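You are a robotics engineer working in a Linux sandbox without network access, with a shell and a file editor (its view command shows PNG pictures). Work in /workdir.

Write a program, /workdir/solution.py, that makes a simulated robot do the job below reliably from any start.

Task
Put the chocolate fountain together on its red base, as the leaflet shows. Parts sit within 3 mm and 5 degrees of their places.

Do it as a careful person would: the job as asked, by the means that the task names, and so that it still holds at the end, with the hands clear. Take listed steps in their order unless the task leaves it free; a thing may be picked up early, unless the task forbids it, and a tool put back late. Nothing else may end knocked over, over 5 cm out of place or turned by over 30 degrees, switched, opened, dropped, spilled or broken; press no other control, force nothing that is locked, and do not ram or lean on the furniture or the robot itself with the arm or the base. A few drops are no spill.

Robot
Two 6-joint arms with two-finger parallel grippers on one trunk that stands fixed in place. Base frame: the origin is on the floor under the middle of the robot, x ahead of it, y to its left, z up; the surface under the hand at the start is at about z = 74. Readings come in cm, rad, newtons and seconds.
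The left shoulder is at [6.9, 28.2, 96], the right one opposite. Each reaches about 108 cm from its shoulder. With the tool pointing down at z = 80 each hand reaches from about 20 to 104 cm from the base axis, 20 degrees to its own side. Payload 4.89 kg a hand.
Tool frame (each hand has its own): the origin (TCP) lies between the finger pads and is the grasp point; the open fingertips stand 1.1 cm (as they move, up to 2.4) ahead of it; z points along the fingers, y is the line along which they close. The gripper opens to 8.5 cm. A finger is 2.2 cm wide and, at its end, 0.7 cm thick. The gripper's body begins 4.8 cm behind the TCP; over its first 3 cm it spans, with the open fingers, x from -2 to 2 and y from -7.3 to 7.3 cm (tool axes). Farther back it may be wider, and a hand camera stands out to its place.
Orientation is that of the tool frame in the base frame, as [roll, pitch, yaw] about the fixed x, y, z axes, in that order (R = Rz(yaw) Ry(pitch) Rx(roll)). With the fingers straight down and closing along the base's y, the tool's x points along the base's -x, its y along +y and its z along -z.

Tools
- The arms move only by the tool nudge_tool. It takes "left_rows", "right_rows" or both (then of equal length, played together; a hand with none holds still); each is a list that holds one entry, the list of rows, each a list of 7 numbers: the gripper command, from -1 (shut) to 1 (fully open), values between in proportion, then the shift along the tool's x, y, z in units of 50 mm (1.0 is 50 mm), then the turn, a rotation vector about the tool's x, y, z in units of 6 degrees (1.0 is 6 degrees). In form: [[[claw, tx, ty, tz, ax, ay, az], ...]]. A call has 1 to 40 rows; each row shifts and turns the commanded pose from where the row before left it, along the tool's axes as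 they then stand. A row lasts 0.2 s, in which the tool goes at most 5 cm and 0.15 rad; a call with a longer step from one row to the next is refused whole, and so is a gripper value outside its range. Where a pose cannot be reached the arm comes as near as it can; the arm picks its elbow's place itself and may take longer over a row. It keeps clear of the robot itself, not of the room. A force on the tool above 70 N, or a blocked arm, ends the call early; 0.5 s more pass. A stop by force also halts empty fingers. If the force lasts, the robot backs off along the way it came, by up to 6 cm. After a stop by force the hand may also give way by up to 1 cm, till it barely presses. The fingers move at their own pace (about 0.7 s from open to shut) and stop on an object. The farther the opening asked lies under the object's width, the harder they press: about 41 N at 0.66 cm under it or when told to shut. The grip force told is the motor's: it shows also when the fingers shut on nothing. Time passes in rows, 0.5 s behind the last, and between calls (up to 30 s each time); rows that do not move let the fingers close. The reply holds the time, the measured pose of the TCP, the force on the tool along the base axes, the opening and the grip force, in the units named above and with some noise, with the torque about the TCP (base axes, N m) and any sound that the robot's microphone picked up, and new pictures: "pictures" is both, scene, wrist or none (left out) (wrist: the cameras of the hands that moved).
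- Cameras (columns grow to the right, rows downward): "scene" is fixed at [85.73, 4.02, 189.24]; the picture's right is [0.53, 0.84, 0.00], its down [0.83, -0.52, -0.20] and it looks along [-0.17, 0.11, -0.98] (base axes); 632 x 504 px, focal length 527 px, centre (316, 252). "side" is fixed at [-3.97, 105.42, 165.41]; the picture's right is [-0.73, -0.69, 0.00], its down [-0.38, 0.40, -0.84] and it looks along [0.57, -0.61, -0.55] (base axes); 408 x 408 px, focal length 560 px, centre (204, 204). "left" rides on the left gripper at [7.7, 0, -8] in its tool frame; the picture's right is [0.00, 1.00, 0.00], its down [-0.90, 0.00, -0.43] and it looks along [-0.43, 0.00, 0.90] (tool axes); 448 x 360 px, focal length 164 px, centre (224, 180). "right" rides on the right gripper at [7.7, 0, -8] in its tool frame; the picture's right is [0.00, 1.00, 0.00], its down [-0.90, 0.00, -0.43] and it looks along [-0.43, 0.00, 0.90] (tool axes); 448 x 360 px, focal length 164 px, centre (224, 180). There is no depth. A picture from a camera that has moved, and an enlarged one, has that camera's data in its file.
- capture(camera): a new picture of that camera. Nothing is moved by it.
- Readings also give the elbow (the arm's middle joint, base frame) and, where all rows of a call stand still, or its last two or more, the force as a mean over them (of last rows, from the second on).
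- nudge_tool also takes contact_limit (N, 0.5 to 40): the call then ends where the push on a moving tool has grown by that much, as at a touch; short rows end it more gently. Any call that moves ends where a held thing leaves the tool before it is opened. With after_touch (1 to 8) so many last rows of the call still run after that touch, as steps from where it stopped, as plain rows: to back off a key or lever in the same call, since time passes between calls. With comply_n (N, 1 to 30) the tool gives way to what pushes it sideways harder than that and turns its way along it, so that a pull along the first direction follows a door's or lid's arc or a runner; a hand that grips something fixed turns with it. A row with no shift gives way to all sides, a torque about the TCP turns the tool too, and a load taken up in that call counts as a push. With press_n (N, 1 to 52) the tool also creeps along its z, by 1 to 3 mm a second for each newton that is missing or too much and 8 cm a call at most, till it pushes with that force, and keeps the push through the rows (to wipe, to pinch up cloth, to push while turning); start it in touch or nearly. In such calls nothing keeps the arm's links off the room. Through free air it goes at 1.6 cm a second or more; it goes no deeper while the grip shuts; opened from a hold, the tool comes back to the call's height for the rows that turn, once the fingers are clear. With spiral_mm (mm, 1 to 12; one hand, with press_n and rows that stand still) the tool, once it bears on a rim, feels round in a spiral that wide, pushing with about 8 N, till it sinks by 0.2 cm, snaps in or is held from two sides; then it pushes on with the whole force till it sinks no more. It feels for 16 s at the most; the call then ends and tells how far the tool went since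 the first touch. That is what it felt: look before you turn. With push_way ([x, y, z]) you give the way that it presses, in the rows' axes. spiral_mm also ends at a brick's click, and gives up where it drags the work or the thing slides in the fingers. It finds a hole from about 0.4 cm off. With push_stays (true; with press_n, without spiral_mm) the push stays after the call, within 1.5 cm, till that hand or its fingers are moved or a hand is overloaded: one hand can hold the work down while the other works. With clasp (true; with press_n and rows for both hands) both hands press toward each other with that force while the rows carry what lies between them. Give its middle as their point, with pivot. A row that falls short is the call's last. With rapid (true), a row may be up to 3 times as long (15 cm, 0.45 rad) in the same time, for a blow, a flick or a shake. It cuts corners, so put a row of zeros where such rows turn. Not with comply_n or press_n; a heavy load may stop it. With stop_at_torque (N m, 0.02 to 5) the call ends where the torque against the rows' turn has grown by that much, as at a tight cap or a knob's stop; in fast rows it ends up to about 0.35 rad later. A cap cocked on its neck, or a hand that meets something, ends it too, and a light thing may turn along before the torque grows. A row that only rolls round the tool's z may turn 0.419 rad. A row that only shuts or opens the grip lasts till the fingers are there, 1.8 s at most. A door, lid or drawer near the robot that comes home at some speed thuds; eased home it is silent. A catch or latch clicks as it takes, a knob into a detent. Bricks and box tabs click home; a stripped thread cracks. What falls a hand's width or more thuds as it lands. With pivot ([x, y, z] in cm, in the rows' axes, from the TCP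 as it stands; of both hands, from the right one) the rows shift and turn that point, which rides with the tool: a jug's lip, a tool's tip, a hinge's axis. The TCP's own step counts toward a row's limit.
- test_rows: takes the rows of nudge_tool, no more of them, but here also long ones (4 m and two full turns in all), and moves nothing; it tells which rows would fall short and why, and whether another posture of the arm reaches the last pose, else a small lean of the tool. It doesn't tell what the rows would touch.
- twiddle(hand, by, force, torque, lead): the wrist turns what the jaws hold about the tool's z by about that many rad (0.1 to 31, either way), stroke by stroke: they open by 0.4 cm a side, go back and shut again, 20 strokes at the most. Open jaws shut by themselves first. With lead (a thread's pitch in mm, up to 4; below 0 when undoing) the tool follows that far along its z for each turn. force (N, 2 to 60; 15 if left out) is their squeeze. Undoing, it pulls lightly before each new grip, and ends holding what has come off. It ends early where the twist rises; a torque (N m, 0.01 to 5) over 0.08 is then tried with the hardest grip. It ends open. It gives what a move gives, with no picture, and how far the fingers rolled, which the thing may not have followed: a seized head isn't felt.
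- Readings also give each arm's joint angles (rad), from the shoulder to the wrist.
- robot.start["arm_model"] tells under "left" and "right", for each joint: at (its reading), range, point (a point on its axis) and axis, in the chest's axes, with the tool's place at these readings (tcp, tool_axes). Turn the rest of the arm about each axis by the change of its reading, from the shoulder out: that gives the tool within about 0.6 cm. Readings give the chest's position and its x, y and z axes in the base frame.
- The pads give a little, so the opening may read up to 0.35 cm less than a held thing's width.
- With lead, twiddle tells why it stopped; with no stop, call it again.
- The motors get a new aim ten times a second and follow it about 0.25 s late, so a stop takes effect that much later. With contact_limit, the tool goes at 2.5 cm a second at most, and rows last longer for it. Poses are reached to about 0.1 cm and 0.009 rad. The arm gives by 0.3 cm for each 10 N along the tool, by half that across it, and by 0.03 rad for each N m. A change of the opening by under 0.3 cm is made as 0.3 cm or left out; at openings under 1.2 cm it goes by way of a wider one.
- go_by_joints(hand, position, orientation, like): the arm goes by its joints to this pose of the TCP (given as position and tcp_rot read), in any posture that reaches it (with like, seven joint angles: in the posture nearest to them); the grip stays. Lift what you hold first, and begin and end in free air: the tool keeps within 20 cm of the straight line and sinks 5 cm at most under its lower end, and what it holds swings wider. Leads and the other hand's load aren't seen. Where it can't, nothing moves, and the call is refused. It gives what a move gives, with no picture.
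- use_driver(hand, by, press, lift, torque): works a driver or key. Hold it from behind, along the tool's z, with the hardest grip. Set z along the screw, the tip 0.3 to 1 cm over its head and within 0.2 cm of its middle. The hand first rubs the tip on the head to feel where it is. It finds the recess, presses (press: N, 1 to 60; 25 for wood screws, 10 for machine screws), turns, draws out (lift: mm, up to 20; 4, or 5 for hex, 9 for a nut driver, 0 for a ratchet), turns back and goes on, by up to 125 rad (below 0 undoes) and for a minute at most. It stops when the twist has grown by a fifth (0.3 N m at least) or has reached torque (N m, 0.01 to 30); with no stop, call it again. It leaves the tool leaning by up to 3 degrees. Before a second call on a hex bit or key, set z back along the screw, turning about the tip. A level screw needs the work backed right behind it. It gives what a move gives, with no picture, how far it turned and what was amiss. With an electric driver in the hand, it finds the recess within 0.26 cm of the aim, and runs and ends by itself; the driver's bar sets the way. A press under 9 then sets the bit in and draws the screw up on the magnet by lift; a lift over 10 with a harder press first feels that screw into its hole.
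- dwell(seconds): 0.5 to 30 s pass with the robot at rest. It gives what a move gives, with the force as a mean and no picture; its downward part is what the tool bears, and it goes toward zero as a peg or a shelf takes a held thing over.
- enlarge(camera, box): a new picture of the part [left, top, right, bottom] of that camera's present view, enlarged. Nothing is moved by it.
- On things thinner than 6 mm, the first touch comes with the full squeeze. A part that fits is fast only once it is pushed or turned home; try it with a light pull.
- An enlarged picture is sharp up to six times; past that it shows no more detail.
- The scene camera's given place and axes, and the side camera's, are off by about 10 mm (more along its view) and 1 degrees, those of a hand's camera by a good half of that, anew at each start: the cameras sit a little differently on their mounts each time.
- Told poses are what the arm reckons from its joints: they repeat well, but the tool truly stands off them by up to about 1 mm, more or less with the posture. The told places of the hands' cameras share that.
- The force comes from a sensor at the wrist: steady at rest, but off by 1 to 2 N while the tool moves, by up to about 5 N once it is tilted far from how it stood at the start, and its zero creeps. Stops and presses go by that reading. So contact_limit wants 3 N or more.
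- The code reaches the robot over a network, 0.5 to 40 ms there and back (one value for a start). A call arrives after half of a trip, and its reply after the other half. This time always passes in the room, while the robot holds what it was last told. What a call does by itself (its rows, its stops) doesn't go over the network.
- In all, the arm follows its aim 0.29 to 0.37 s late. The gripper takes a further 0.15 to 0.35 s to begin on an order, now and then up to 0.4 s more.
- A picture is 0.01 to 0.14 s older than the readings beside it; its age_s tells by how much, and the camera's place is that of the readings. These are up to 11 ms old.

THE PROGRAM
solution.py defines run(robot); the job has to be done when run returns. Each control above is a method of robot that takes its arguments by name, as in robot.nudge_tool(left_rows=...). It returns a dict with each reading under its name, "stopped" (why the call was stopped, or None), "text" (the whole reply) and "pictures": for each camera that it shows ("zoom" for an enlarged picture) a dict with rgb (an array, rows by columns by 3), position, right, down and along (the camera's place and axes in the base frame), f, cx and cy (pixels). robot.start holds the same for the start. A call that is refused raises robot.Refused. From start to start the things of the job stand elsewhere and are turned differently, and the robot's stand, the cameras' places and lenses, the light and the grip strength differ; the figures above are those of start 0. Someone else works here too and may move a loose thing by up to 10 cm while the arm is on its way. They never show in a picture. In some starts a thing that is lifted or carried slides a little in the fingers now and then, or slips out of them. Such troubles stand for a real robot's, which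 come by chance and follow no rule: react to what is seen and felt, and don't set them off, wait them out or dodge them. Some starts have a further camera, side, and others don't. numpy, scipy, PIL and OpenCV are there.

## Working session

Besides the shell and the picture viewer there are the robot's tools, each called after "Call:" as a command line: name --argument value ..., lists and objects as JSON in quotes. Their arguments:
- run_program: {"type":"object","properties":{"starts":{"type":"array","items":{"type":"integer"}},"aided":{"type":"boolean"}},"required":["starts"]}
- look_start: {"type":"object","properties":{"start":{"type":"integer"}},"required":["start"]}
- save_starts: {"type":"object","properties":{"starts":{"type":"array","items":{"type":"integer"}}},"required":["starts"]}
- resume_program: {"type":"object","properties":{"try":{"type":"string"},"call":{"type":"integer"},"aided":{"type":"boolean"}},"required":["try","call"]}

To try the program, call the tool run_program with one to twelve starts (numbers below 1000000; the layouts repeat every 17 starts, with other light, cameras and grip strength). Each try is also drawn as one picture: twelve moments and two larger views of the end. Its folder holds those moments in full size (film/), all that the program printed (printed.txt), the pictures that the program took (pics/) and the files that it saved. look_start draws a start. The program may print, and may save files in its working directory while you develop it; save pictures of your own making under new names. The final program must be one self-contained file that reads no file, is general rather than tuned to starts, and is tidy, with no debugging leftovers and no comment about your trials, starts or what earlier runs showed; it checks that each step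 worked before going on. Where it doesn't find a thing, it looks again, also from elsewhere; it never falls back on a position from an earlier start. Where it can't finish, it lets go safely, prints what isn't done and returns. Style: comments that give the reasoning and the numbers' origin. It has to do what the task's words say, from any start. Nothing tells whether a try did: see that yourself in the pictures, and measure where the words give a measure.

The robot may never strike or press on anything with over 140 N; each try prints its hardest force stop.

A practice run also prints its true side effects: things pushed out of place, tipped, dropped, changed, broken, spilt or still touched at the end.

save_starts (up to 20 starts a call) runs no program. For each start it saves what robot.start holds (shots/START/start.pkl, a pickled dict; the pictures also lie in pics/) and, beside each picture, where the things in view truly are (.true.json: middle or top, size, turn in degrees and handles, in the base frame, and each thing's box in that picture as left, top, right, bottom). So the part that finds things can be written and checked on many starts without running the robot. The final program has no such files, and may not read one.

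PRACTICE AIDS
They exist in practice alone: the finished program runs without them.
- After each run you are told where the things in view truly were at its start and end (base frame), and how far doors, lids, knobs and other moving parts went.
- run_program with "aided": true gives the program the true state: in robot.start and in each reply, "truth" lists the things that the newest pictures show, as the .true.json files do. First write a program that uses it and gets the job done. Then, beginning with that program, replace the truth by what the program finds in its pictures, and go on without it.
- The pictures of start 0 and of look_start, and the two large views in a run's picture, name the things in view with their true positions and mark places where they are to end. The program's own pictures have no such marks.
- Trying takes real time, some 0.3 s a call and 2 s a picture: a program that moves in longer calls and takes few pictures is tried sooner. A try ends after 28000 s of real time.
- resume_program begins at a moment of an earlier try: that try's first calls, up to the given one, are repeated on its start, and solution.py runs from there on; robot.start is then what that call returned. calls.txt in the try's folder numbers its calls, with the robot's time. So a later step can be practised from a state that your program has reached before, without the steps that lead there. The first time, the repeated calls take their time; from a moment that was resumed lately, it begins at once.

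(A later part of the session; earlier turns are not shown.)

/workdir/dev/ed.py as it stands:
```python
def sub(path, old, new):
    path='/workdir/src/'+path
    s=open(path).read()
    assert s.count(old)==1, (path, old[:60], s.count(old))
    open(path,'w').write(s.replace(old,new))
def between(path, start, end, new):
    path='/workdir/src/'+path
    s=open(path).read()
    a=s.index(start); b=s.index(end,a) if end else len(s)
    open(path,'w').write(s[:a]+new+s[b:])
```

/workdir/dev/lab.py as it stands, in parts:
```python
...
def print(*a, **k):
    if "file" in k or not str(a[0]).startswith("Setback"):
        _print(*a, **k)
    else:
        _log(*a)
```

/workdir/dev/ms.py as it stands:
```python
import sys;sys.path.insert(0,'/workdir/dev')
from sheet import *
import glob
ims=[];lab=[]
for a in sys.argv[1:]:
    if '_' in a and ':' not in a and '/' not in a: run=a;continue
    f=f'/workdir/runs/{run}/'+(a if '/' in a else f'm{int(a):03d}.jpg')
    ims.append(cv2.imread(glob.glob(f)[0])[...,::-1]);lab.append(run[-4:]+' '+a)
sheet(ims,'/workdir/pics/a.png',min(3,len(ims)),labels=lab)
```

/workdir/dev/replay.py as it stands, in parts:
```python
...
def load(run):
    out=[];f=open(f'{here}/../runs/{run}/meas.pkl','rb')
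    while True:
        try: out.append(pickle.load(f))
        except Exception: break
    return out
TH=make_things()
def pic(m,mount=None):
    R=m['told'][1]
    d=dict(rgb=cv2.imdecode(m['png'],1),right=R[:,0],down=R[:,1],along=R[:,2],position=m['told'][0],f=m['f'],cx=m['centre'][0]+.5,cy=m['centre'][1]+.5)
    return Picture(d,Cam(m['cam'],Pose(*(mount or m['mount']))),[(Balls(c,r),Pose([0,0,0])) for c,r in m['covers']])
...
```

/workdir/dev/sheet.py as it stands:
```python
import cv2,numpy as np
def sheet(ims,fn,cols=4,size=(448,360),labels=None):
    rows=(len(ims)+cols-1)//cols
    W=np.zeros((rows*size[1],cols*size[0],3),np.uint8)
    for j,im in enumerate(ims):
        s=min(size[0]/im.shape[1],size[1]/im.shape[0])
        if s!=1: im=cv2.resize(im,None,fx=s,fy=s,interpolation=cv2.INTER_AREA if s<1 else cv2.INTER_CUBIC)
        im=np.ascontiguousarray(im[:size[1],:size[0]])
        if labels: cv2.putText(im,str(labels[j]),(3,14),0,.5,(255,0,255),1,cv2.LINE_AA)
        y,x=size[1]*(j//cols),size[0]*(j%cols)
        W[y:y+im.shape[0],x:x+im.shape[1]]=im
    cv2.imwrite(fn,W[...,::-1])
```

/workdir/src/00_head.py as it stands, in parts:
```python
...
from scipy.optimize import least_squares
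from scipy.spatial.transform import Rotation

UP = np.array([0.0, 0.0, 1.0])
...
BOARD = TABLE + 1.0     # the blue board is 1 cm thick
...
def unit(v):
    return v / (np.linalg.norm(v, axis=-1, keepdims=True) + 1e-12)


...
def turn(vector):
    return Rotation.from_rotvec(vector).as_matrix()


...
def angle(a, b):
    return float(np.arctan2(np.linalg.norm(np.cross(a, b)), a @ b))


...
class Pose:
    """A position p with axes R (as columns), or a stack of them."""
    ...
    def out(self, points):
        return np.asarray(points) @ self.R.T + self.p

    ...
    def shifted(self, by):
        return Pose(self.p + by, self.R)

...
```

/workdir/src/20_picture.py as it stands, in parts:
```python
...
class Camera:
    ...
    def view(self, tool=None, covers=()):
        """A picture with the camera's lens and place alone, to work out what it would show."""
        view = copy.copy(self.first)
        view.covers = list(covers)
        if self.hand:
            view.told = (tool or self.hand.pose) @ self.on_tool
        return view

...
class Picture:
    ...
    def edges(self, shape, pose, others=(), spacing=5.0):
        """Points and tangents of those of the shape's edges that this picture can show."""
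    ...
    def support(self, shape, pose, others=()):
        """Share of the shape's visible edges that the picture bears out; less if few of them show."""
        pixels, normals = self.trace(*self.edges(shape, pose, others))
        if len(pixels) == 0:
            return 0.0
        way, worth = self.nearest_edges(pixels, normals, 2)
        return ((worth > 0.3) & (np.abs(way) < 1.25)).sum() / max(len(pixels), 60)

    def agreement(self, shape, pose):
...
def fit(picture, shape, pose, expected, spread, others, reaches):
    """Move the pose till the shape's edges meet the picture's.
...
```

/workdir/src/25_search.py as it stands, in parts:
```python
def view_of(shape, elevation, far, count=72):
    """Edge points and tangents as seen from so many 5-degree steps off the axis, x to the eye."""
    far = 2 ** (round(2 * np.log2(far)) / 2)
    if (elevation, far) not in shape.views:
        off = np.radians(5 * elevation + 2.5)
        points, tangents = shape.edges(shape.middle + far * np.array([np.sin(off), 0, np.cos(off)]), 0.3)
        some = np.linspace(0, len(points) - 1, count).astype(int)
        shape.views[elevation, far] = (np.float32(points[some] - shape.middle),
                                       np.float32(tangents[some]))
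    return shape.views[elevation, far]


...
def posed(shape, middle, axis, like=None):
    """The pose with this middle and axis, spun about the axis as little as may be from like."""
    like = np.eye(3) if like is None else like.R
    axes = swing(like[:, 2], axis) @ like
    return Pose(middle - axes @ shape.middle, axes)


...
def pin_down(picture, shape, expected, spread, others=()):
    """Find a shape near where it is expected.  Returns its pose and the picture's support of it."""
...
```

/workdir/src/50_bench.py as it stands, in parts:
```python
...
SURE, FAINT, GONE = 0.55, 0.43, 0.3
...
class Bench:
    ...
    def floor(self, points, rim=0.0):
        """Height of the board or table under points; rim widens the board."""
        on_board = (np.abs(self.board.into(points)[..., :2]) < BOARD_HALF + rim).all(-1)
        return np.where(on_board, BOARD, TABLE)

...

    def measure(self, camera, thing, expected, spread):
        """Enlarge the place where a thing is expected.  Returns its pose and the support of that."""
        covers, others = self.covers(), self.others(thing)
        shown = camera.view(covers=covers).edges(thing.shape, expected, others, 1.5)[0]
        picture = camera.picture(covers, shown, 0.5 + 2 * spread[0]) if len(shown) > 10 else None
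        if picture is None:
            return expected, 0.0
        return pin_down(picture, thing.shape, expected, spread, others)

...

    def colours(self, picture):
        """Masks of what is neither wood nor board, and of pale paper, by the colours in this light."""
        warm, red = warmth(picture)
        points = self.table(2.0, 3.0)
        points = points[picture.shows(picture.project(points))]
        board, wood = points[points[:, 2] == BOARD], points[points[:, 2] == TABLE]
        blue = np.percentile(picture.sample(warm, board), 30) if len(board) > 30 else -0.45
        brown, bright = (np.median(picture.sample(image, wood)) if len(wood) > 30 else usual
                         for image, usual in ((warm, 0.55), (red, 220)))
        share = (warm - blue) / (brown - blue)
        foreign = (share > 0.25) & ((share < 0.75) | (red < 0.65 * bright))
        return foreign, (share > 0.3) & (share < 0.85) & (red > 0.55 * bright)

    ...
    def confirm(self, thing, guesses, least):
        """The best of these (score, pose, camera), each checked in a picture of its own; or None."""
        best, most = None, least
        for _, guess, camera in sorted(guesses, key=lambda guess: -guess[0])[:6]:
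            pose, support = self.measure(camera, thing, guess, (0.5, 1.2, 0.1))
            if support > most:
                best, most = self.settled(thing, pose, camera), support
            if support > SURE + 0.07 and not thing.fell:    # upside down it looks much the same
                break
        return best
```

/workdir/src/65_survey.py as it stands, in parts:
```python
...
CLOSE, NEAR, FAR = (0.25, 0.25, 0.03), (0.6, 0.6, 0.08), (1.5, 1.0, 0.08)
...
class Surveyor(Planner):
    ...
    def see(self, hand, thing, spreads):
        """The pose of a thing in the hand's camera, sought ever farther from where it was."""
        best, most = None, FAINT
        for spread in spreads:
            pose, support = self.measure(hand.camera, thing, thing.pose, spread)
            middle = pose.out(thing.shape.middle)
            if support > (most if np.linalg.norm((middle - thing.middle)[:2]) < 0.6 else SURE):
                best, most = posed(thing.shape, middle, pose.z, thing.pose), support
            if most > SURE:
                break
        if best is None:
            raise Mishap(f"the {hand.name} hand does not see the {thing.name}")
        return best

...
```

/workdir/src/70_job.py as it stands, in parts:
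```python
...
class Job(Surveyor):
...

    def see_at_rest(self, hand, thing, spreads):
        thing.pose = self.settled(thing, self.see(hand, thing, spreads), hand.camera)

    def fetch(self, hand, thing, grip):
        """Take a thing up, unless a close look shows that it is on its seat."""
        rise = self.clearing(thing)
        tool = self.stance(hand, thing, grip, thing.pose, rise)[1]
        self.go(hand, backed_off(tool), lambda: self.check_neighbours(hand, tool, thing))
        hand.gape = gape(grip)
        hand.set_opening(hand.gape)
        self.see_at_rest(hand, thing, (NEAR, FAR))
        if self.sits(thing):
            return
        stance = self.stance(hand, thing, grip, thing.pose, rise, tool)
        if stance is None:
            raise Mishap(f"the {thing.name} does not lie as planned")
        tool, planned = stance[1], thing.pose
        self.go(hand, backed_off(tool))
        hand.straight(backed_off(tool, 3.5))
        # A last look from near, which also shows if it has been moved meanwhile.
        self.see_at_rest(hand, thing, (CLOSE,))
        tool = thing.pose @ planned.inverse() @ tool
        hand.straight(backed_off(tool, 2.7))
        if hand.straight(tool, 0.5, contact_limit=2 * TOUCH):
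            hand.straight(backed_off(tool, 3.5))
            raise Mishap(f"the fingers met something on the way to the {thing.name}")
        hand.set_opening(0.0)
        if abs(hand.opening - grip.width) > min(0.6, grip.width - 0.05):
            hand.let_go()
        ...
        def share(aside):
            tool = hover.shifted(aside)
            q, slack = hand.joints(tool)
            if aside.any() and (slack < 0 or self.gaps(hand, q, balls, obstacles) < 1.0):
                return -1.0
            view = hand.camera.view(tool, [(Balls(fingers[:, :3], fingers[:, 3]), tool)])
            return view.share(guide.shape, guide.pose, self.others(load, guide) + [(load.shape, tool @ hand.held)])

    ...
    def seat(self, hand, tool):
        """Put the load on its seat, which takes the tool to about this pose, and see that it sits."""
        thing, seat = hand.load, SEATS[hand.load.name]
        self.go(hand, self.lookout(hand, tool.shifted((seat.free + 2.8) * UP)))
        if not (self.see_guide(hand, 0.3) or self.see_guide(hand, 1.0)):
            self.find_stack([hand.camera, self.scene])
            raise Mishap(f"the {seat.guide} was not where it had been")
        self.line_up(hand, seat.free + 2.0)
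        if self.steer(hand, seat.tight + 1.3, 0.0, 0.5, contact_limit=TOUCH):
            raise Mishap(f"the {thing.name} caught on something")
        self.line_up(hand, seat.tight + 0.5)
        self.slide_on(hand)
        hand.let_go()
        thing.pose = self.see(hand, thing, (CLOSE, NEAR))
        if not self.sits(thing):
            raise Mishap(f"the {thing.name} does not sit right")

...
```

Call:
run_program --starts '[100,101,102,103,104,105,106,107,108,109,110,111]' --aided false

```text
start 100: the program ran to its end; ended at 480 s after 297 calls; force stops 0; side effects: none; picture: runs/012_start100/film.png
truly, at the start (base frame, cm): fountain base middle [69.9, 12.6, 80.5], turned -116.0 degrees; fountain basin middle [67.9, -10.5, 76.6], turned -91.0 degrees; spiral auger middle [58.1, -23.9, 83.4], turned -91.0 degrees; fountain column middle [95.3, -23.0, 76.2], turned 89.0 degrees; large fountain tier middle [72.0, 30.9, 77.2], turned -91.0 degrees; medium fountain tier middle [60.7, 44.6, 77.0], turned -91.0 degrees; small fountain tier middle [55.1, 30.1, 76.8], turned -178.0 degrees; fountain crown middle [72.6, 46.0, 76.7], turned -56.0 degrees; blue fountain board middle [66.2, 11.0, 75.8], turned -91.0 degrees
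truly, at the end (base frame, cm): fountain base middle [69.9, 12.6, 80.5], turned -116.0 degrees; fountain basin middle [69.9, 12.5, 83.6], turned -76.0 degrees; spiral auger middle [69.9, 12.5, 91.6], turned -68.0 degrees; fountain column middle [69.8, 12.5, 91.2], turned 102.0 degrees; large fountain tier middle [69.8, 12.5, 88.2], turned -91.0 degrees; medium fountain tier middle [69.8, 12.5, 92.6], turned -121.0 degrees; small fountain tier middle [69.8, 12.5, 96.7], turned 168.0 degrees; fountain crown middle [69.8, 12.5, 100.6], turned -73.0 degrees
The fountain is put together.

start 101: the program ran to its end; ended at 450 s after 283 calls; force stops 0; side effects: none; picture: runs/012_start101/film.png
truly, at the start (base frame, cm): fountain base middle [76.5, 10.0, 80.5], turned -90.0 degrees; fountain basin middle [78.5, -11.5, 76.6], turned -90.0 degrees; spiral auger middle [69.0, -25.0, 83.4], turned -90.0 degrees; fountain column middle [86.1, -25.8, 83.8], turned -7.0 degrees; large fountain tier middle [82.4, 25.9, 77.2], turned -90.0 degrees; medium fountain tier middle [70.5, 43.5, 77.0], turned -90.0 degrees; small fountain tier middle [57.7, 24.8, 76.4], turned 110.0 degrees; fountain crown middle [81.1, 47.8, 76.7], turned 162.0 degrees; blue fountain board middle [76.5, 10.0, 75.8], turned -90.0 degrees
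truly, at the end (base frame, cm): fountain base middle [76.5, 10.0, 80.5], turned -90.0 degrees; fountain basin middle [76.6, 9.9, 83.6], turned -60.0 degrees; spiral auger middle [76.5, 10.0, 91.6], turned -19.0 degrees; fountain column middle [76.5, 9.9, 91.2], turned 38.0 degrees; large fountain tier middle [76.5, 9.9, 88.2], turned -90.0 degrees; medium fountain tier middle [76.5, 9.9, 92.6], turned -119.0 degrees; small fountain tier middle [76.5, 10.0, 96.7], turned -175.0 degrees; fountain crown middle [76.5, 10.0, 100.6], turned 147.0 degrees
The fountain is put together.

start 102: the program ran to its end; ended at 450 s after 277 calls; force stops 0; side effects: none; picture: runs/012_start102/film.png
truly, at the start (base frame, cm): fountain base middle [71.5, 10.0, 80.5], turned -90.0 degrees; fountain basin middle [73.5, -11.5, 76.6], turned -90.0 degrees; spiral auger middle [64.0, -25.0, 83.4], turned -90.0 degrees; fountain column middle [79.5, -28.5, 83.8], turned 165.0 degrees; large fountain tier middle [77.0, 30.0, 77.2], turned -90.0 degrees; medium fountain tier middle [65.5, 43.5, 77.0], turned -90.0 degrees; small fountain tier middle [56.0, 26.4, 76.8], turned -171.0 degrees; fountain crown middle [78.5, 51.7, 76.7], turned -131.0 degrees; fountain leaflet middle [98.4, 40.9, 87.3], turned -90.0 degrees; blue fountain board middle [71.5, 10.0, 75.8], turned -90.0 degrees
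truly, at the end (base frame, cm): fountain base middle [71.5, 10.0, 80.5], turned -90.0 degrees; fountain basin middle [71.5, 10.0, 83.6], turned -45.0 degrees; spiral auger middle [71.5, 10.0, 91.6], turned -26.0 degrees; fountain column middle [71.5, 10.0, 91.2], turned -149.0 degrees; large fountain tier middle [71.6, 10.0, 88.2], turned -105.0 degrees; medium fountain tier middle [71.6, 10.0, 92.6], turned -104.0 degrees; small fountain tier middle [71.5, 10.0, 96.7], turned -111.0 degrees; fountain crown middle [71.5, 10.0, 100.6], turned -162.0 degrees
The fountain is put together.

start 103: the program ran to its end; ended at 668 s after 488 calls; force stops 0; side effects: none; picture: runs/012_start103/film.png
truly, at the start (base frame, cm): fountain base middle [64.6, 12.7, 80.5], turned 87.0 degrees; fountain basin middle [61.1, -8.5, 76.6], turned 180.0 degrees; spiral auger middle [56.8, -25.1, 83.4], turned -91.0 degrees; fountain column middle [77.0, -11.9, 83.8], turned -155.0 degrees; large fountain tier middle [70.8, 29.6, 77.2], turned -91.0 degrees; medium fountain tier middle [60.7, 48.2, 77.0], turned -117.0 degrees; small fountain tier middle [48.7, 30.7, 76.6], turned 110.0 degrees; fountain crown middle [76.3, 53.0, 76.3], turned 78.0 degrees; blue fountain board middle [64.9, 9.7, 75.8], turned -91.0 degrees; fountain leaflet middle [93.6, 35.8, 87.3], turned -88.0 degrees
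truly, at the end (base frame, cm): fountain base middle [64.6, 12.7, 80.5], turned 87.0 degrees; fountain basin middle [64.6, 12.7, 83.6], turned -165.0 degrees; spiral auger middle [64.6, 12.7, 91.6], turned -61.0 degrees; fountain column middle [64.6, 12.7, 91.2], turned -140.0 degrees; large fountain tier middle [64.6, 12.7, 88.2], turned -106.0 degrees; medium fountain tier middle [64.6, 12.7, 92.6], turned -147.0 degrees; small fountain tier middle [64.6, 12.8, 96.7], turned 95.0 degrees; fountain crown middle [64.6, 12.7, 100.6], turned 33.0 degrees
Setback: the left hand does not see the small tier.
Setback: the left hand does not see the small tier.
Setback: the left hand does not see the small tier.
Setback: the left hand does not see the small tier.
Setback: the left hand does not see the small tier.
Setback: the left hand does not see the small tier.
Setback: the left hand does not see the small tier.
The fountain is put together.

start 104: the program ran to its end; ended at 444 s after 286 calls; force stops 0; side effects: none; picture: runs/012_start104/film.png
truly, at the start (base frame, cm): fountain base middle [68.5, 3.3, 80.5], turned -178.0 degrees; fountain basin middle [63.5, -16.5, 76.6], turned -90.0 degrees; spiral auger middle [54.0, -30.0, 83.4], turned -90.0 degrees; fountain column middle [59.6, -51.1, 76.3], turned 5.0 degrees; large fountain tier middle [65.6, 22.8, 77.2], turned -175.0 degrees; medium fountain tier middle [55.5, 45.7, 77.0], turned -118.0 degrees; small fountain tier middle [49.9, 25.8, 76.8], turned 89.0 degrees; fountain crown middle [72.7, 45.9, 76.7], turned 62.0 degrees; blue fountain board middle [61.5, 5.0, 75.8], turned -90.0 degrees; fountain leaflet middle [89.4, 36.1, 87.3], turned -90.0 degrees
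truly, at the end (base frame, cm): fountain base middle [68.5, 3.3, 80.5], turned -178.0 degrees; fountain basin middle [68.5, 3.3, 83.6], turned -165.0 degrees; spiral auger middle [68.5, 3.3, 91.6], turned -60.0 degrees; fountain column middle [68.4, 3.2, 91.2], turned 64.0 degrees; large fountain tier middle [68.5, 3.3, 88.2], turned -160.0 degrees; medium fountain tier middle [68.5, 3.3, 92.6], turned -148.0 degrees; small fountain tier middle [68.5, 3.3, 96.7], turned 89.0 degrees; fountain crown middle [68.5, 3.2, 100.6], turned 31.0 degrees
The fountain is put together.

start 105: the program ran to its end; ended at 443 s after 275 calls; force stops 0; side effects: none; picture: runs/012_start105/film.png
truly, at the start (base frame, cm): fountain base middle [66.6, 16.4, 80.5], turned 38.0 degrees; fountain basin middle [68.0, -6.2, 76.6], turned -91.0 degrees; spiral auger middle [58.3, -19.6, 83.4], turned -91.0 degrees; fountain column middle [88.7, -39.0, 76.3], turned 23.0 degrees; large fountain tier middle [71.9, 35.3, 77.2], turned -91.0 degrees; medium fountain tier middle [60.6, 48.9, 77.0], turned -91.0 degrees; small fountain tier middle [59.0, 37.1, 76.8], turned -176.0 degrees; fountain crown middle [77.8, 59.7, 75.7], turned -48.0 degrees; fountain leaflet middle [94.3, 45.5, 87.3], turned -90.0 degrees; blue fountain board middle [66.2, 15.3, 75.8], turned -91.0 degrees
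truly, at the end (base frame, cm): fountain base middle [66.6, 16.4, 80.5], turned 38.0 degrees; fountain basin middle [66.6, 16.4, 83.6], turned -76.0 degrees; spiral auger middle [66.6, 16.4, 91.6], turned -67.0 degrees; fountain column middle [66.5, 16.4, 91.2], turned 45.0 degrees; large fountain tier middle [66.6, 16.4, 88.2], turned -106.0 degrees; medium fountain tier middle [66.5, 16.4, 92.6], turned -120.0 degrees; small fountain tier middle [66.5, 16.5, 96.7], turned -176.0 degrees; fountain crown middle [66.5, 16.4, 100.6], turned -78.0 degrees
The fountain is put together.

start 106: the program ran to its end; ended at 537 s after 341 calls; force stops 0; side effects: none; picture: runs/012_start106/film.png
truly, at the start (base frame, cm): fountain base middle [73.0, 9.6, 80.5], turned 74.0 degrees; fountain basin middle [73.7, -12.8, 76.6], turned -90.0 degrees; spiral auger middle [64.2, -26.3, 83.4], turned -90.0 degrees; fountain column middle [74.6, -28.4, 83.8], turned 28.0 degrees; large fountain tier middle [77.1, 28.7, 77.2], turned -90.0 degrees; medium fountain tier middle [66.6, 51.2, 77.0], turned -62.0 degrees; small fountain tier middle [54.9, 22.8, 76.6], turned -27.0 degrees; fountain crown middle [82.1, 43.3, 76.7], turned 83.0 degrees; fountain leaflet middle [98.0, 39.0, 87.3], turned -90.0 degrees; blue fountain board middle [71.6, 8.7, 75.8], turned -90.0 degrees
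truly, at the end (base frame, cm): fountain base middle [73.0, 9.6, 80.5], turned 74.0 degrees; fountain basin middle [73.0, 9.5, 83.6], turned -45.0 degrees; spiral auger middle [73.0, 9.6, 91.6], turned -18.0 degrees; fountain column middle [73.0, 9.5, 91.2], turned 65.0 degrees; large fountain tier middle [73.0, 9.5, 88.2], turned -90.0 degrees; medium fountain tier middle [73.0, 9.5, 92.6], turned -92.0 degrees; small fountain tier middle [72.9, 9.5, 96.7], turned 33.0 degrees; fountain crown middle [73.0, 9.5, 100.6], turned 76.0 degrees
Setback: the column slipped out of the fingers.
Setback: the column slipped out of the fingers.
The fountain is put together.

start 107: the program ran to its end; ended at 529 s after 320 calls; force stops 0; side effects: none; picture: runs/012_start107/film.png
truly, at the start (base frame, cm): fountain base middle [66.5, 10.0, 80.5], turned -90.0 degrees; fountain basin middle [64.0, -9.7, 76.6], turned 80.0 degrees; spiral auger middle [59.0, -25.0, 83.4], turned -90.0 degrees; fountain column middle [95.9, -26.1, 76.2], turned -95.0 degrees; large fountain tier middle [72.0, 30.0, 77.2], turned -90.0 degrees; medium fountain tier middle [63.5, 48.0, 77.0], turned 83.0 degrees; small fountain tier middle [50.2, 21.8, 76.6], turned -147.0 degrees; fountain crown middle [77.6, 53.7, 76.3], turned 104.0 degrees; blue fountain board middle [66.5, 10.0, 75.8], turned -90.0 degrees
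truly, at the end (base frame, cm): fountain base middle [66.5, 10.0, 80.5], turned -90.0 degrees; fountain basin middle [66.5, 10.0, 83.6], turned 95.0 degrees; spiral auger middle [66.5, 10.0, 91.6], turned -58.0 degrees; fountain column middle [66.5, 9.9, 91.2], turned -45.0 degrees; large fountain tier middle [66.6, 9.9, 88.2], turned -105.0 degrees; medium fountain tier middle [66.6, 10.0, 92.6], turned 53.0 degrees; small fountain tier middle [66.5, 10.0, 96.7], turned -124.0 degrees; fountain crown middle [66.5, 10.0, 100.6], turned 58.0 degrees
Setback: the left hand does not see the small tier.
The fountain is put together.

start 108: the program ran to its end; ended at 542 s after 349 calls; force stops 0; side effects: none; picture: runs/012_start108/film.png
truly, at the start (base frame, cm): fountain base middle [68.3, 0.5, 80.5], turned -179.0 degrees; fountain basin middle [63.5, -21.5, 76.6], turned -90.0 degrees; spiral auger middle [54.0, -35.0, 83.4], turned -90.0 degrees; fountain column middle [61.7, -37.4, 83.8], turned -139.0 degrees; large fountain tier middle [67.0, 20.0, 77.2], turned -90.0 degrees; medium fountain tier middle [55.5, 33.5, 77.0], turned -90.0 degrees; small fountain tier middle [47.4, 21.8, 76.8], turned 105.0 degrees; fountain crown middle [66.4, 41.0, 76.7], turned -62.0 degrees; fountain leaflet middle [87.8, 30.2, 87.3], turned -90.0 degrees; blue fountain board middle [61.5, 0.0, 75.8], turned -90.0 degrees
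truly, at the end (base frame, cm): fountain base middle [68.3, 0.5, 80.5], turned -179.0 degrees; fountain basin middle [68.3, 0.5, 83.6], turned -30.0 degrees; spiral auger middle [68.3, 0.5, 91.6], turned -62.0 degrees; fountain column middle [68.3, 0.4, 91.2], turned 5.0 degrees; large fountain tier middle [68.3, 0.4, 88.2], turned -90.0 degrees; medium fountain tier middle [68.3, 0.4, 92.6], turned -105.0 degrees; small fountain tier middle [68.3, 0.5, 96.7], turned 106.0 degrees; fountain crown middle [68.3, 0.5, 100.6], turned -76.0 degrees
Setback: the basin slipped out of the fingers.
Setback: the column slipped out of the fingers.
The fountain is put together.

start 109: the program ran to its end; ended at 472 s after 301 calls; force stops 0; side effects: none; picture: runs/012_start109/film.png
truly, at the start (base frame, cm): fountain base middle [78.0, 3.9, 80.5], turned -15.0 degrees; fountain basin middle [75.0, -16.1, 76.6], turned -92.0 degrees; spiral auger middle [65.0, -29.2, 83.4], turned -92.0 degrees; fountain column middle [74.1, -32.3, 83.8], turned -155.0 degrees; large fountain tier middle [77.9, 22.5, 77.2], turned -94.0 degrees; medium fountain tier middle [71.4, 44.2, 77.0], turned -26.0 degrees; small fountain tier middle [56.4, 28.9, 76.4], turned 165.0 degrees; fountain crown middle [84.7, 43.5, 76.7], turned -75.0 degrees; blue fountain board middle [73.7, 5.5, 75.8], turned -92.0 degrees
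truly, at the end (base frame, cm): fountain base middle [78.0, 3.9, 80.5], turned -15.0 degrees; fountain basin middle [78.0, 3.9, 83.6], turned -16.0 degrees; spiral auger middle [78.0, 3.9, 91.6], turned -39.0 degrees; fountain column middle [78.0, 3.8, 91.2], turned -96.0 degrees; large fountain tier middle [78.0, 3.8, 88.2], turned -79.0 degrees; medium fountain tier middle [78.0, 3.8, 92.6], turned -41.0 degrees; small fountain tier middle [78.0, 3.9, 96.7], turned -121.0 degrees; fountain crown middle [77.9, 3.8, 100.6], turned -91.0 degrees
Setback: the right hand does not see the basin.
The fountain is put together.

start 110: the program ran to its end; ended at 485 s after 317 calls; force stops 0; side effects: none; picture: runs/012_start110/film.png
truly, at the start (base frame, cm): fountain base middle [65.4, -2.8, 80.5], turned 180.0 degrees; fountain basin middle [72.3, -24.4, 76.6], turned 119.0 degrees; spiral auger middle [54.0, -35.0, 83.4], turned -90.0 degrees; fountain column middle [56.7, -41.8, 83.8], turned -25.0 degrees; large fountain tier middle [67.0, 20.0, 77.2], turned -90.0 degrees; medium fountain tier middle [55.5, 33.5, 77.0], turned -90.0 degrees; small fountain tier middle [42.6, -12.4, 76.4], turned -54.0 degrees; fountain crown middle [69.3, 44.0, 76.2], turned 87.0 degrees; fountain leaflet middle [89.4, 26.4, 87.3], turned -90.0 degrees; blue fountain board middle [61.5, 0.0, 75.8], turned -90.0 degrees
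truly, at the end (base frame, cm): fountain base middle [65.4, -2.8, 80.5], turned 180.0 degrees; fountain basin middle [65.4, -2.8, 83.6], turned 150.0 degrees; spiral auger middle [65.4, -2.8, 91.6], turned -57.0 degrees; fountain column middle [65.4, -2.8, 91.2], turned 27.0 degrees; large fountain tier middle [65.4, -2.9, 88.2], turned -90.0 degrees; medium fountain tier middle [65.4, -2.8, 92.6], turned -105.0 degrees; small fountain tier middle [65.5, -2.8, 96.7], turned -113.0 degrees; fountain crown middle [65.4, -2.8, 100.6], turned 54.0 degrees
Setback: the large tier slipped out of the fingers.
The fountain is put together.

start 111: the program ran to its end; ended at 532 s after 342 calls; force stops 0; side effects: none; picture: runs/012_start111/film.png
truly, at the start (base frame, cm): fountain base middle [74.6, 14.8, 80.5], turned -5.0 degrees; fountain basin middle [71.8, -4.1, 76.6], turned 92.0 degrees; spiral auger middle [68.2, -18.5, 83.4], turned -90.0 degrees; fountain column middle [89.0, 7.2, 83.8], turned 81.0 degrees; large fountain tier middle [76.7, 35.0, 77.2], turned 116.0 degrees; medium fountain tier middle [73.9, 53.1, 77.0], turned -133.0 degrees; small fountain tier middle [58.7, 33.1, 76.5], turned 159.0 degrees; fountain crown middle [86.4, 56.4, 76.7], turned -75.0 degrees
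truly, at the end (base frame, cm): fountain base middle [74.6, 14.8, 80.5], turned -5.0 degrees; fountain basin middle [74.6, 14.8, 83.6], turned 108.0 degrees; spiral auger middle [74.5, 14.8, 91.6], turned -72.0 degrees; fountain column middle [74.6, 14.9, 91.2], turned 76.0 degrees; large fountain tier middle [74.6, 14.9, 88.2], turned 116.0 degrees; medium fountain tier middle [74.6, 14.9, 92.6], turned -164.0 degrees; small fountain tier middle [74.5, 14.9, 96.7], turned -121.0 degrees; fountain crown middle [74.6, 14.9, 100.6], turned -106.0 degrees
Setback: the basin slipped out of the fingers.
Setback: the small tier slipped out of the fingers.
The fountain is put together.
```

```bash
cd /workdir && cat > dev/seg.sh <<'E'
#!/bin/sh
# seg.sh RUN PATTERN before after
grep -m1 -B${3:-8} -A${4:-30} "$2" /workdir/runs/$1/log.txt | sed -e 's/ d=\[[^]]*\]//' -e 's/rot \[[^]]*\]//' -e 's/off \[[^]]*\]mm//' -e 's/  */ /g' | cut -c1-${5:-170}
E
chmod +x dev/seg.sh; dev/seg.sh 012_start103 "MISHAP" 12 0; grep -E "(left|right) small tier" runs/012_start103/log.txt | sed -e 's/ d=\[[^]]*\]//' -e 's/  */ /g' | cut -c1-150; echo; dev/seg.sh 012_start107 "MISHAP" 8 0; echo; dev/seg.sh 012_start109 "MISHAP" 8 12
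```

```text
[ 350.3 c221] left 6 rows at [ 67.86 15.89 103.59] F [-0.6 1.2 1.3] open 6.56 
[ 350.3 c222] m095 left medium tier s=0.84 n=247 sp=0.25 mid=[64.63 12.61 92.66] ax=[ 0.3 -0.06 100. ]
[ 350.3 c222] PLAN small tier
[ 350.3 c222] plan: left 50 4.0 None cpu 1.3
[ 350.3 c222] FETCH left small tier 
[ 355.4 c223] left 11 rows at [50.9 34.66 96.84] F [-0.1 1.1 1. ] open 6.56 
[ 355.4 c223] CHECK_NEIGHBOURS left small tier
[ 357.4 c224] left 7 rows at [50.98 34.64 87.74] F [0. 1. 1.5] open 6.56 
[ 358.6 c225] left 1 rows at [50.98 34.64 87.74] F [-0.1 1. 1.6] open 6.09 
[ 358.6 c226] m096 left small tier s=0.97 n=291 sp=0.6 mid=[48.71 30.59 76.54] ax=[-18.66 0.22 98.24]
[ 361.0 c227] left 5 rows at [49.97 32.74 82.69] F [-0.4 1.2 1.4] open 6.09 
[ 361.0 c228] m097 left small tier s=0.39 n=327 sp=0.25 mid=[48.46 30.62 76.63] ax=[-6.49 -1.88 99.77]
[ 361.0 c228] MISHAP in fetch the left hand does not see the small tier
[ 350.3 c222] FETCH left small tier 
[ 358.6 c226] m096 left small tier s=0.97 n=291 sp=0.6 mid=[48.71 30.59 76.54] ax=[-18.66 0.22 98.24]
[ 361.0 c228] m097 left small tier s=0.39 n=327 sp=0.25 mid=[48.46 30.62 76.63] ax=[-6.49 -1.88 99.77]
[ 366.2 c238] FETCH left small tier 
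[ 379.1 c242] m103 left small tier s=0.97 n=278 sp=0.6 mid=[48.72 30.61 76.56] ax=[-18.78 0.29 98.22]
[ 381.4 c244] m104 left small tier s=0.36 n=313 sp=0.25 mid=[48.47 30.63 76.39] ax=[-4.22 -0.91 99.91]
[ 396.6 c258] m110 right small tier s=0.89 n=138 sp=0.5 mid=[48.71 30.61 76.54] ax=[-19.04 1.76 98.15]
[ 396.6 c259] m111 right small tier s=0.68 n=118 sp=0.5 mid=[48.45 32.32 75.28] ax=[-18.98 -1.63 98.17]
[ 396.6 c260] m112 right small tier s=0.34 n=118 sp=0.5 mid=[50.07 27.83 76.55] ax=[ 34.82 -61.67 -70.6 ]
[ 396.6 c261] m113 right small tier s=0.34 n=125 sp=0.5 mid=[48.74 26.36 77.09] ax=[-22.8 -74.31 -62.91]
[ 396.6 c262] m114 right small tier s=0.28 n=260 sp=0.5 mid=[49.42 27.7 76.66] ax=[ 9.45 24.72 -96.44]
[ 396.6 c263] m115 right small tier s=0.26 n=194 sp=0.5 mid=[47.49 34.58 75.32] ax=[ 25.87 3.86 -96.52]
[ 396.6 c266] FETCH left small tier 
[ 413.5 c271] m116 left small tier s=0.97 n=274 sp=0.6 mid=[48.72 30.62 76.54] ax=[-18.71 0.29 98.23]
[ 417.9 c274] m117 left small tier s=0.38 n=316 sp=0.25 mid=[48.46 30.61 76.39] ax=[-4.66 -1.55 99.88]
[ 431.1 c288] m122 left small tier s=0.88 n=167 sp=0.5 mid=[48.67 30.6 76.51] ax=[-19.02 0.48 98.17]
[ 431.1 c289] m123 left small tier s=0.71 n=133 sp=0.5 mid=[52.54 14.66 76.75] ax=[ 95.93 -1.67 -28.17]
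[ 431.1 c290] m124 left small tier s=0.56 n=118 sp=0.5 mid=[52.28 19.44 75.59] ax=[ 95.94 -1.58 -28.16]
[ 431.1 c291] m125 left small tier s=0.40 n=39 sp=0.5 mid=[86.48 13.71 75.34] ax=[-44.68 86.58 -22.54]
[ 431.1 c292] m126 left small tier s=0.41 n=48 sp=0.5 mid=[53.76 31.3 78.62] ax=[ 98.22 -2.32 -18.66]
[ 431.1 c293] m127 left small tier s=0.62 n=42 sp=0.5 mid=[82.76 12.87 75.07] ax=[-42.48 85.01 -31.12]
[ 431.1 c296] FETCH left small tier 
[ 441.7 c300] m128 left small tier s=0.95 n=304 sp=0.6 mid=[48.71 30.58 76.53] ax=[-18.37 -0.25 98.3 ]
[ 443.9 c302] m129 left small tier s=0.38 n=333 sp=0.25 mid=[48.44 30.58 76.4 ] ax=[-3.1 0.25 99.95]
[ 464.1 c322] m141 right small tier s=0.69 n=129 sp=0.5 mid=[30.26 29.96 76.33] ax=[-36.41 -90.51 -21.96]
[ 464.1 c323] m142 right small tier s=0.17 n=71 sp=0.5 mid=[31.34 28.57 76.95] ax=[ 2.35 -88.07 -47.31]
[ 464.1 c324] m143 right small tier s=0.15 n=105 sp=0.5 mid=[28.86 31.14 74.42] ax=[ 6.93 -26.09 96.29]
[ 464.1 c325] m144 right small tier s=0.13 n=179 sp=0.5 mid=[28.88 30.2 73.58] ax=[-52.58 -47.02 -70.89]
[ 464.1 c326] m145 right small tier s=0.11 n=95 sp=0.5 mid=[28.08 33.67 75.74] ax=[ 3.63 -8.21 99.6 ]
[ 464.1 c327] m146 right small tier s=0.13 n=141 sp=0.5 mid=[28.48 32.28 73.87] ax=[-37.91 -13.62 -91.53]
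[ 464.1 c330] FETCH left small tier 
[ 484.3 c336] m148 left small tier s=0.06 n=211 sp=0.6 mid=[30.78 30.56 77.31] ax=[-43.35 -71.54 -54.8 ]
[ 484.3 c337] m149 left small tier s=0.10 n=154 sp=1.5 mid=[29.98 33.01 77.8 ] ax=[-33.81 -79.22 -50.81]
[ 504.4 c358] m161 left small tier s=0.43 n=39 sp=0.5 mid=[ 81.31 -28.42 79.07] ax=[-84.84 -48.65 -20.85]
[ 504.4 c359] m162 left small tier s=0.63 n=35 sp=0.5 mid=[ 83.68 -27.9 77.17] ax=[-82.98 -23.44 -50.64]
[ 504.4 c360] m163 left small tier s=0.84 n=161 sp=0.5 mid=[48.69 30.65 76.56] ax=[-18.16 0.28 98.34]
[ 504.4 c361] m164 left small tier s=0.20 n=30 sp=0.5 mid=[ 83.32 -26.37 75.85] ax=[33. 16.36 92.97]
[ 504.4 c362] m165 left small tier s=0.29 n=199 sp=0.5 mid=[48.69 30.43 75.59] ax=[-14.22 79.02 -59.62]
[ 504.4 c363] m166 left small tier s=0.45 n=167 sp=0.5 mid=[49.08 30.7 73.36] ax=[ 5.74 4.31 -99.74]
[ 504.4 c366] FETCH left small tier 
[ 514.4 c369] m167 left small tier s=0.96 n=279 sp=0.6 mid=[48.7 30.6 76.51] ax=[-18.68 0.28 98.24]
[ 516.6 c371] m168 left small tier s=0.36 n=319 sp=0.25 mid=[48.46 30.58 76.36] ax=[-3.87 0.3 99.92]
[ 531.8 c382] m173 right small tier s=0.88 n=142 sp=0.5 mid=[48.56 30.63 76.63] ax=[-17.63 0.57 98.43]
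[ 531.8 c383] m174 right small tier s=0.35 n=214 sp=0.5 mid=[48.63 30.37 76.62] ax=[ 43.99 63.85 -63.15]
[ 531.8 c384] m175 right small tier s=0.18 n=214 sp=0.5 mid=[52.59 31.5 78.02] ax=[-84.21 -33.1 -42.58]
[ 531.8 c385] m176 right small tier s=0.25 n=242 sp=0.5 mid=[49.03 29.42 75.16] ax=[ 36.04 -10.37 -92.7 ]
[ 531.8 c386] m177 right small tier s=0.18 n=243 sp=0.5 mid=[48.6 27.51 77.03] ax=[-14.16 -29.45 94.51]
[ 531.8 c387] m178 right small tier s=0.30 n=199 sp=0.5 mid=[48.64 30.2 74.82] ax=[ 2.38 16.33 -98.63]
[ 531.8 c390] FETCH left small tier 
[ 550.9 c395] m179 left small tier s=0.92 n=282 sp=0.6 mid=[48.71 30.6 76.54] ax=[-18.74 0.39 98.23]
[ 555.5 c398] m180 left small tier s=0.36 n=314 sp=0.25 mid=[48.39 30.59 76.43] ax=[-2.25 0.16 99.97]
[ 575.5 c421] m192 left small tier s=0.95 n=174 sp=0.5 mid=[48.77 30.63 76.47] ax=[-19.15 0.38 98.15]
[ 575.5 c422] m193 left small tier s=0.43 n=91 sp=0.5 mid=[ 51.91 -15.44 76.07] ax=[ 95.29 -1.54 -30.28]
[ 575.5 c423] m194 left small tier s=0.42 n=181 sp=0.5 mid=[53.64 32.69 78.75] ax=[ 95.34 -1.52 -30.13]
[ 575.5 c424] m195 left small tier s=0.39 n=263 sp=0.5 mid=[49.4 30.08 77.74] ax=[-63.02 57.61 -52.06]
[ 575.5 c425] m196 left small tier s=0.39 n=183 sp=0.5 mid=[49.72 30.03 76.19] ax=[ 15.63 -22.38 96.2 ]
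[ 575.5 c428] FETCH left small tier 
[ 586.0 c432] m197 left small tier s=0.86 n=278 sp=0.6 mid=[48.76 30.6 76.55] ax=[-18.75 0.35 98.23]
[ 588.2 c434] m198 left small tier s=0.45 n=315 sp=0.25 mid=[48.53 30.61 76.41] ax=[-5.64 0.16 99.84]
[ 595.9 c439] m199 left small tier s=0.86 n=260 sp=0.25 mid=[48.81 30.62 81.57] ax=[-16.31 0.53 98.66]
[ 601.1 c442] m201 left small tier s=0.85 n=258 sp=0.25 mid=[ 64.75 12.69 104.89] ax=[-1.13 0.04 99.99]
[ 606.1 c446] m203 left small tier s=0.81 n=261 sp=0.25 mid=[ 64.72 12.61 101.36] ax=[ -0.78 -0.24 100. ]
[ 618.1 c455] m205 left small tier s=0.82 n=264 sp=0.25 mid=[64.72 12.64 96.8 ] ax=[ -0.2 -0.12 100. ]

[ 411.1 c245] FETCH left small tier 
[ 416.1 c246] left 10 rows at [ 52.39 22.8 105.06] F [-0.8 0. 0.7] open 6.62 
[ 416.1 c246] CHECK_NEIGHBOURS left small tier
[ 418.4 c247] left 8 rows at [52.37 22.79 88.24] F [-2.1 0.6 0.6] open 6.62 
[ 419.4 c248] left 1 rows at [52.37 22.79 88.24] F [-2.2 0.4 0.4] open 6.03 
[ 419.4 c249] m106 left small tier s=0.94 n=286 sp=0.6 mid=[50.26 21.82 76.55] ax=[-19.58 -0.07 98.06]
[ 421.9 c250] left 5 rows at [51.1 22.24 82.94] F [-1.6 1. 0.5] open 6.03 
[ 421.9 c251] m107 left small tier s=0.08 n=317 sp=0.25 mid=[49.39 21.83 76.53] ax=[-21.37 -1.96 97.67]
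[ 421.9 c251] MISHAP in fetch the left hand does not see the small tier

[ 100.2 c77] right 23 rows at [ 80.22 -14.49 96.4 ] F [-2.9 1.1 1.4] open 8.51 
[ 100.2 c77] CHECK_NEIGHBOURS right basin
[ 100.2 c78] m045 right auger s=0.89 n=151 sp=0.6 mid=[ 65. -29.24 83.5 ] ax=[ 0.15 -0.04 100. ]
[ 103.8 c79] right 7 rows at [ 77.75 -18.88 87.08] F [-2.5 1.8 0.9] open 8.51 
[ 105.3 c80] right 1 rows at [ 77.75 -18.88 87.09] F [-2.9 1.8 0.8] open 5.21 
[ 105.3 c81] m046 right basin s=0.93 n=462 sp=0.6 mid=[ 74.96 -16.09 76.52] ax=[ 0.41 -0.27 100. ]
[ 107.7 c82] right 5 rows at [ 76.47 -17.48 81.88] F [-2.7 1.8 1.4] open 5.21 
[ 107.7 c83] m047 right basin s=0.05 n=383 sp=0.25 mid=[ 74.8 -15.89 76.95] ax=[-0.35 -2.14 99.98]
[ 107.7 c83] MISHAP in fetch the right hand does not see the basin
[ 107.7 c83] RECOVER
[ 107.7 c83] SURVEY
[ 107.7 c83] PARK
[ 114.7 c84] right 27 rows at [ 30.05 -61.96 111.92] F [0.8 0.1 1. ] open 5.24 
[ 114.7 c85] FIND_STACK 
[ 114.7 c87] m048 scene base s=0.89 n=352 sp=0.5 mid=[77.94 3.99 80.5 ] ax=[ 0. 0.46 100. ]
[ 114.7 c88] m049 scene basin s=0.03 n=695 sp=0.25 mid=[ 74.4 -16.31 76.77] ax=[ 0.66 0.25 100. ]
[ 114.7 c89] m050 scene large tier s=0.95 n=280 sp=0.25 mid=[77.88 22.55 77.15] ax=[ 0.52 -0. 100. ]
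[ 114.7 c90] m051 scene medium tier s=0.98 n=243 sp=0.25 mid=[71.33 44.29 76.95] ax=[ -0.02 0.47 100. ]
[ 114.7 c91] m052 scene small tier s=0.97 n=175 sp=0.25 mid=[56.34 28.95 76.37] ax=[-14.38 0.76 98.96]
[ 114.7 c92] m053 scene column s=0.89 n=260 sp=0.25 mid=[ 74.12 -32.29 83.85] ax=[ 0.04 0.24 100. ]
[ 114.7 c93] m054 scene crown s=0.94 n=239 sp=0.25 mid=[84.63 43.62 76.74] ax=[ -0.05 0.14 100. ]
```

```bash
cd /workdir && python3 dev/ms.py 012_start103 96 97 104 123 141 127
```

```text
(no output)
```

View /workdir/pics/a.png

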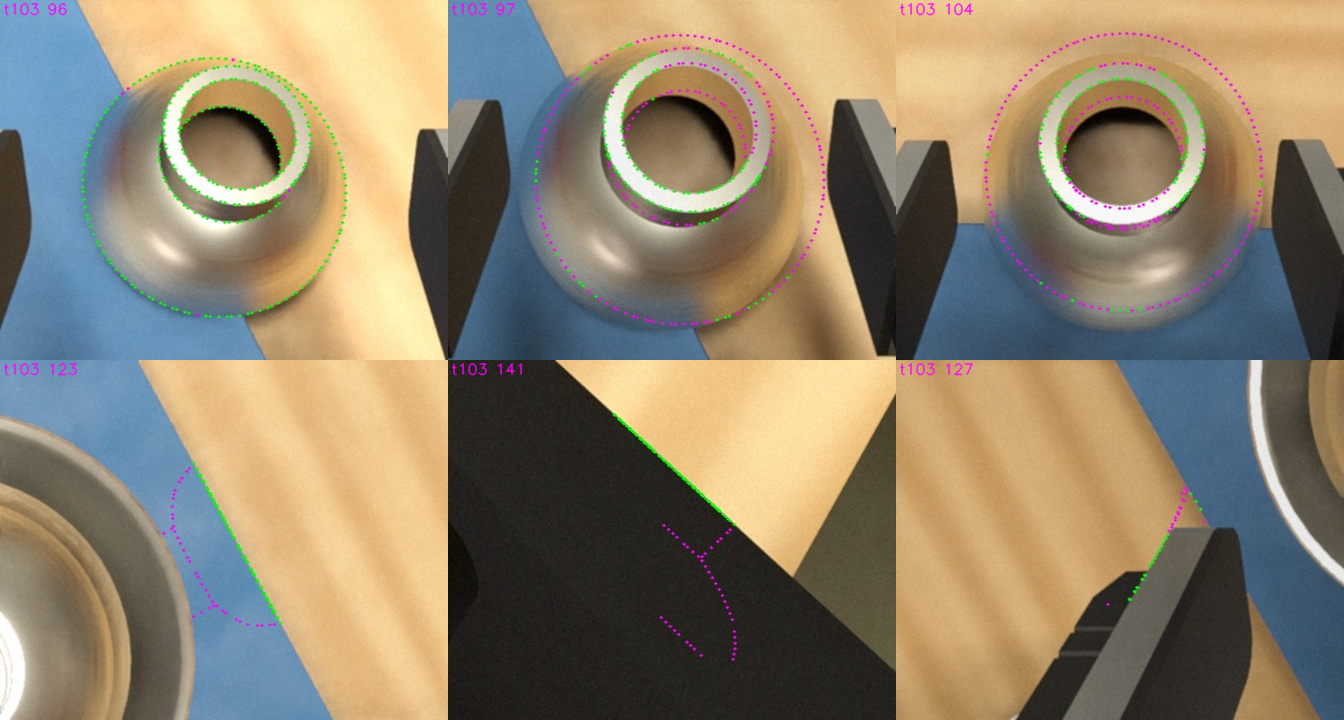

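```bash
cd /workdir/dev && python3 - <<'E'
from ed import *
between('50_bench.py','    def measure(','    def colours(','''    def measure(self, camera, thing, expected, spread, at_rest=False):
        """Enlarge the place where a thing is expected.  Returns its pose and the support of that."""
        covers, others = self.covers(), self.others(thing)
        shown = camera.view(covers=covers).edges(thing.shape, expected, others, 1.5)[0]
        picture = camera.picture(covers, shown, 0.5 + 2 * spread[0]) if len(shown) > 10 else None
        if picture is None:
            return expected, 0.0
        pose, support = pin_down(picture, thing.shape, expected, spread, others)
        return self.settled(thing, pose, support, picture) if at_rest and support > GONE else pose, support

    def settled(self, thing, pose, support, picture):
        """A picture tells a thing's direction best.  Take its distance and its lean from the top
        that it seems to rest on, as far as the picture bears them out."""
        def slid(pose):
            hull = pose.out(shape.hull(24))
            return pose.shifted((self.floor(hull, -0.8) - hull[:, 2]).max() * sight / sight[2])

        shape, others = thing.shape, self.others(thing)
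        sight, lean = pose.out(shape.middle) - picture.pose.p, angle(pose.z, UP)
        if pose.out(shape.hull())[:, 2].min() > BOARD + 4:
            return posed(shape, pose.out(shape.middle), UP, pose) if lean < 0.025 else pose
        guesses = [slid(slid(pose))]
        hull, rest = guesses[0].out(shape.hull(24)), min(thing.rests, key=lambda rest: abs(rest - lean))
        foot = hull[hull[:, 2] < hull[:, 2].min() + 1.5]
        # Across the board's edge it can lean any other way.
        if np.ptp([self.floor(foot, rim) for rim in (-0.5, 0.5)]) == 0 or abs(rest - lean) < 0.025:
            axis = np.sin(rest) * unit(pose.z * [1, 1, 0]) + np.cos(rest) * UP
            guesses.insert(0, slid(posed(shape, guesses[0].out(shape.middle), axis, pose)))
        for guess in guesses:
            guess = fit(picture, shape, guess, guess, (0.2, 0.01, 0.002), others, (4, 3, 2, 2))
            if picture.support(shape, guess, others) > 0.7 * support:
                return guess
        return pose

''')
sub('50_bench.py','''            pose, support = self.measure(camera, thing, guess, (0.5, 1.2, 0.1))
            if support > most:
                best, most = self.settled(thing, pose, camera), support
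''','''            pose, support = self.measure(camera, thing, guess, (0.5, 1.2, 0.1), at_rest=True)
            # A few edges of a mostly hidden thing can be met by chance.
            support *= min(1.0, 2 * camera.view(covers=self.covers()).share(thing.shape, pose, self.others(thing)))
            if support > most:
                best, most = pose, support
''')
sub('65_survey.py','''            pose, support = self.measure(hand.camera, thing, thing.pose, spread)
            middle''','''            pose, support = self.measure(hand.camera, thing, thing.pose, spread, thing is not hand.load)
            middle''')
sub('70_job.py','''    def see_at_rest(self, hand, thing, spreads):
        thing.pose = self.settled(thing, self.see(hand, thing, spreads), hand.camera)

''','')
sub('70_job.py','''        self.see_at_rest(hand, thing, (NEAR, FAR))
        if self.sits''','''        thing.pose = self.see(hand, thing, (NEAR, FAR))
        if self.sits''')
sub('70_job.py','''        self.see_at_rest(hand, thing, (CLOSE,))''','''        thing.pose = self.see(hand, thing, (CLOSE, NEAR))''')
sub('70_job.py','''            self.see_at_rest(hand, thing, (NEAR, FAR))''','''            thing.pose = self.see(hand, thing, (NEAR, FAR))''')
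sub('20_picture.py','''        return ((worth > 0.3) & (np.abs(way) < 1.25)).sum() / max(len(pixels), 60)
''','''        # Edges that fall on one line, as those of a rim seen edge-on, count as one.
        weights = 1 / KDTree(pixels).query_ball_point(pixels, 2.0, return_length=True)
        return weights[(worth > 0.3) & (np.abs(way) < 1.25)].sum() / max(weights.sum(), 60)
''')
sub('00_head.py','from scipy.spatial.transform import Rotation','from scipy.spatial import KDTree\nfrom scipy.spatial.transform import Rotation')
sub('25_search.py','''        some = np.linspace(0, len(points) - 1, count).astype(int)
        shape.views''','''        # Spread them evenly over the picture, so that edges which fall on one line count as one.
        flat = (points - shape.middle) @ turn([0, off, 0])
        flat = flat[:, :2] / (far - flat[:, 2:])
        some, apart = [], np.full(len(points), np.inf)
        for _ in range(count):
            some.append(apart.argmax())
            apart = np.minimum(apart, np.linalg.norm(flat - flat[some[-1]], axis=1))
        shape.views''')
E
cat > t_sup.py <<'E'
from replay import *
M=load('012_start103')
for k in (96,97,123,124,127,141,162,111,110,122,163):
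    m=M[k-1];p=pic(m);sh=TH[m['name']].shape
    print(k,round(m['support'],2),round(p.support(sh,Pose(*m['pose']),others(m)),2),round(p.share(sh,Pose(*m['pose']),others(m)),2))
d={}
for r in (100,101,104,105):
  for m in load(f'012_start{r}'):
    if m['name'] in TH: d.setdefault((m['name'],m['cam']=='scene'),[]).append(pic(m).support(TH[m['name']].shape,Pose(*m['pose']),others(m))-m['support'])
for k,v in d.items(): print(k,len(v),np.round(np.percentile(v,[0,50,100]),2))
E
python3 t_sup.py
```

```text
96 0.97 0.98 1.0
97 0.39 0.37 1.0
123 0.71 0.49 0.89
124 0.56 0.36 0.99
127 0.62 0.43 0.37
141 0.69 0.41 0.6
162 0.63 0.19 0.44
111 0.68 0.69 1.0
110 0.89 0.9 1.0
122 0.88 0.88 1.0
163 0.84 0.84 0.35
('basin', True) 16 [-0.    0.    0.01]
('base', True) 12 [-0.  0.  0.]
('large tier', True) 12 [-0.  0.  0.]
('basin', False) 92 [-0.02  0.    0.01]
('base', False) 52 [-0.02  0.    0.02]
('large tier', False) 65 [-0.    0.    0.01]
('medium tier', True) 7 [0.   0.   0.01]
('small tier', True) 4 [-0.  0.  0.]
('column', True) 4 [-0.    0.    0.01]
('crown', True) 13 [-0.  0.  0.]
('auger', False) 26 [-0.02 -0.    0.01]
('column', False) 86 [-0.01  0.    0.04]
('medium tier', False) 25 [-0.    0.    0.01]
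('small tier', False) 27 [-0.01 -0.    0.01]
('crown', False) 28 [-0.    0.    0.01]
```

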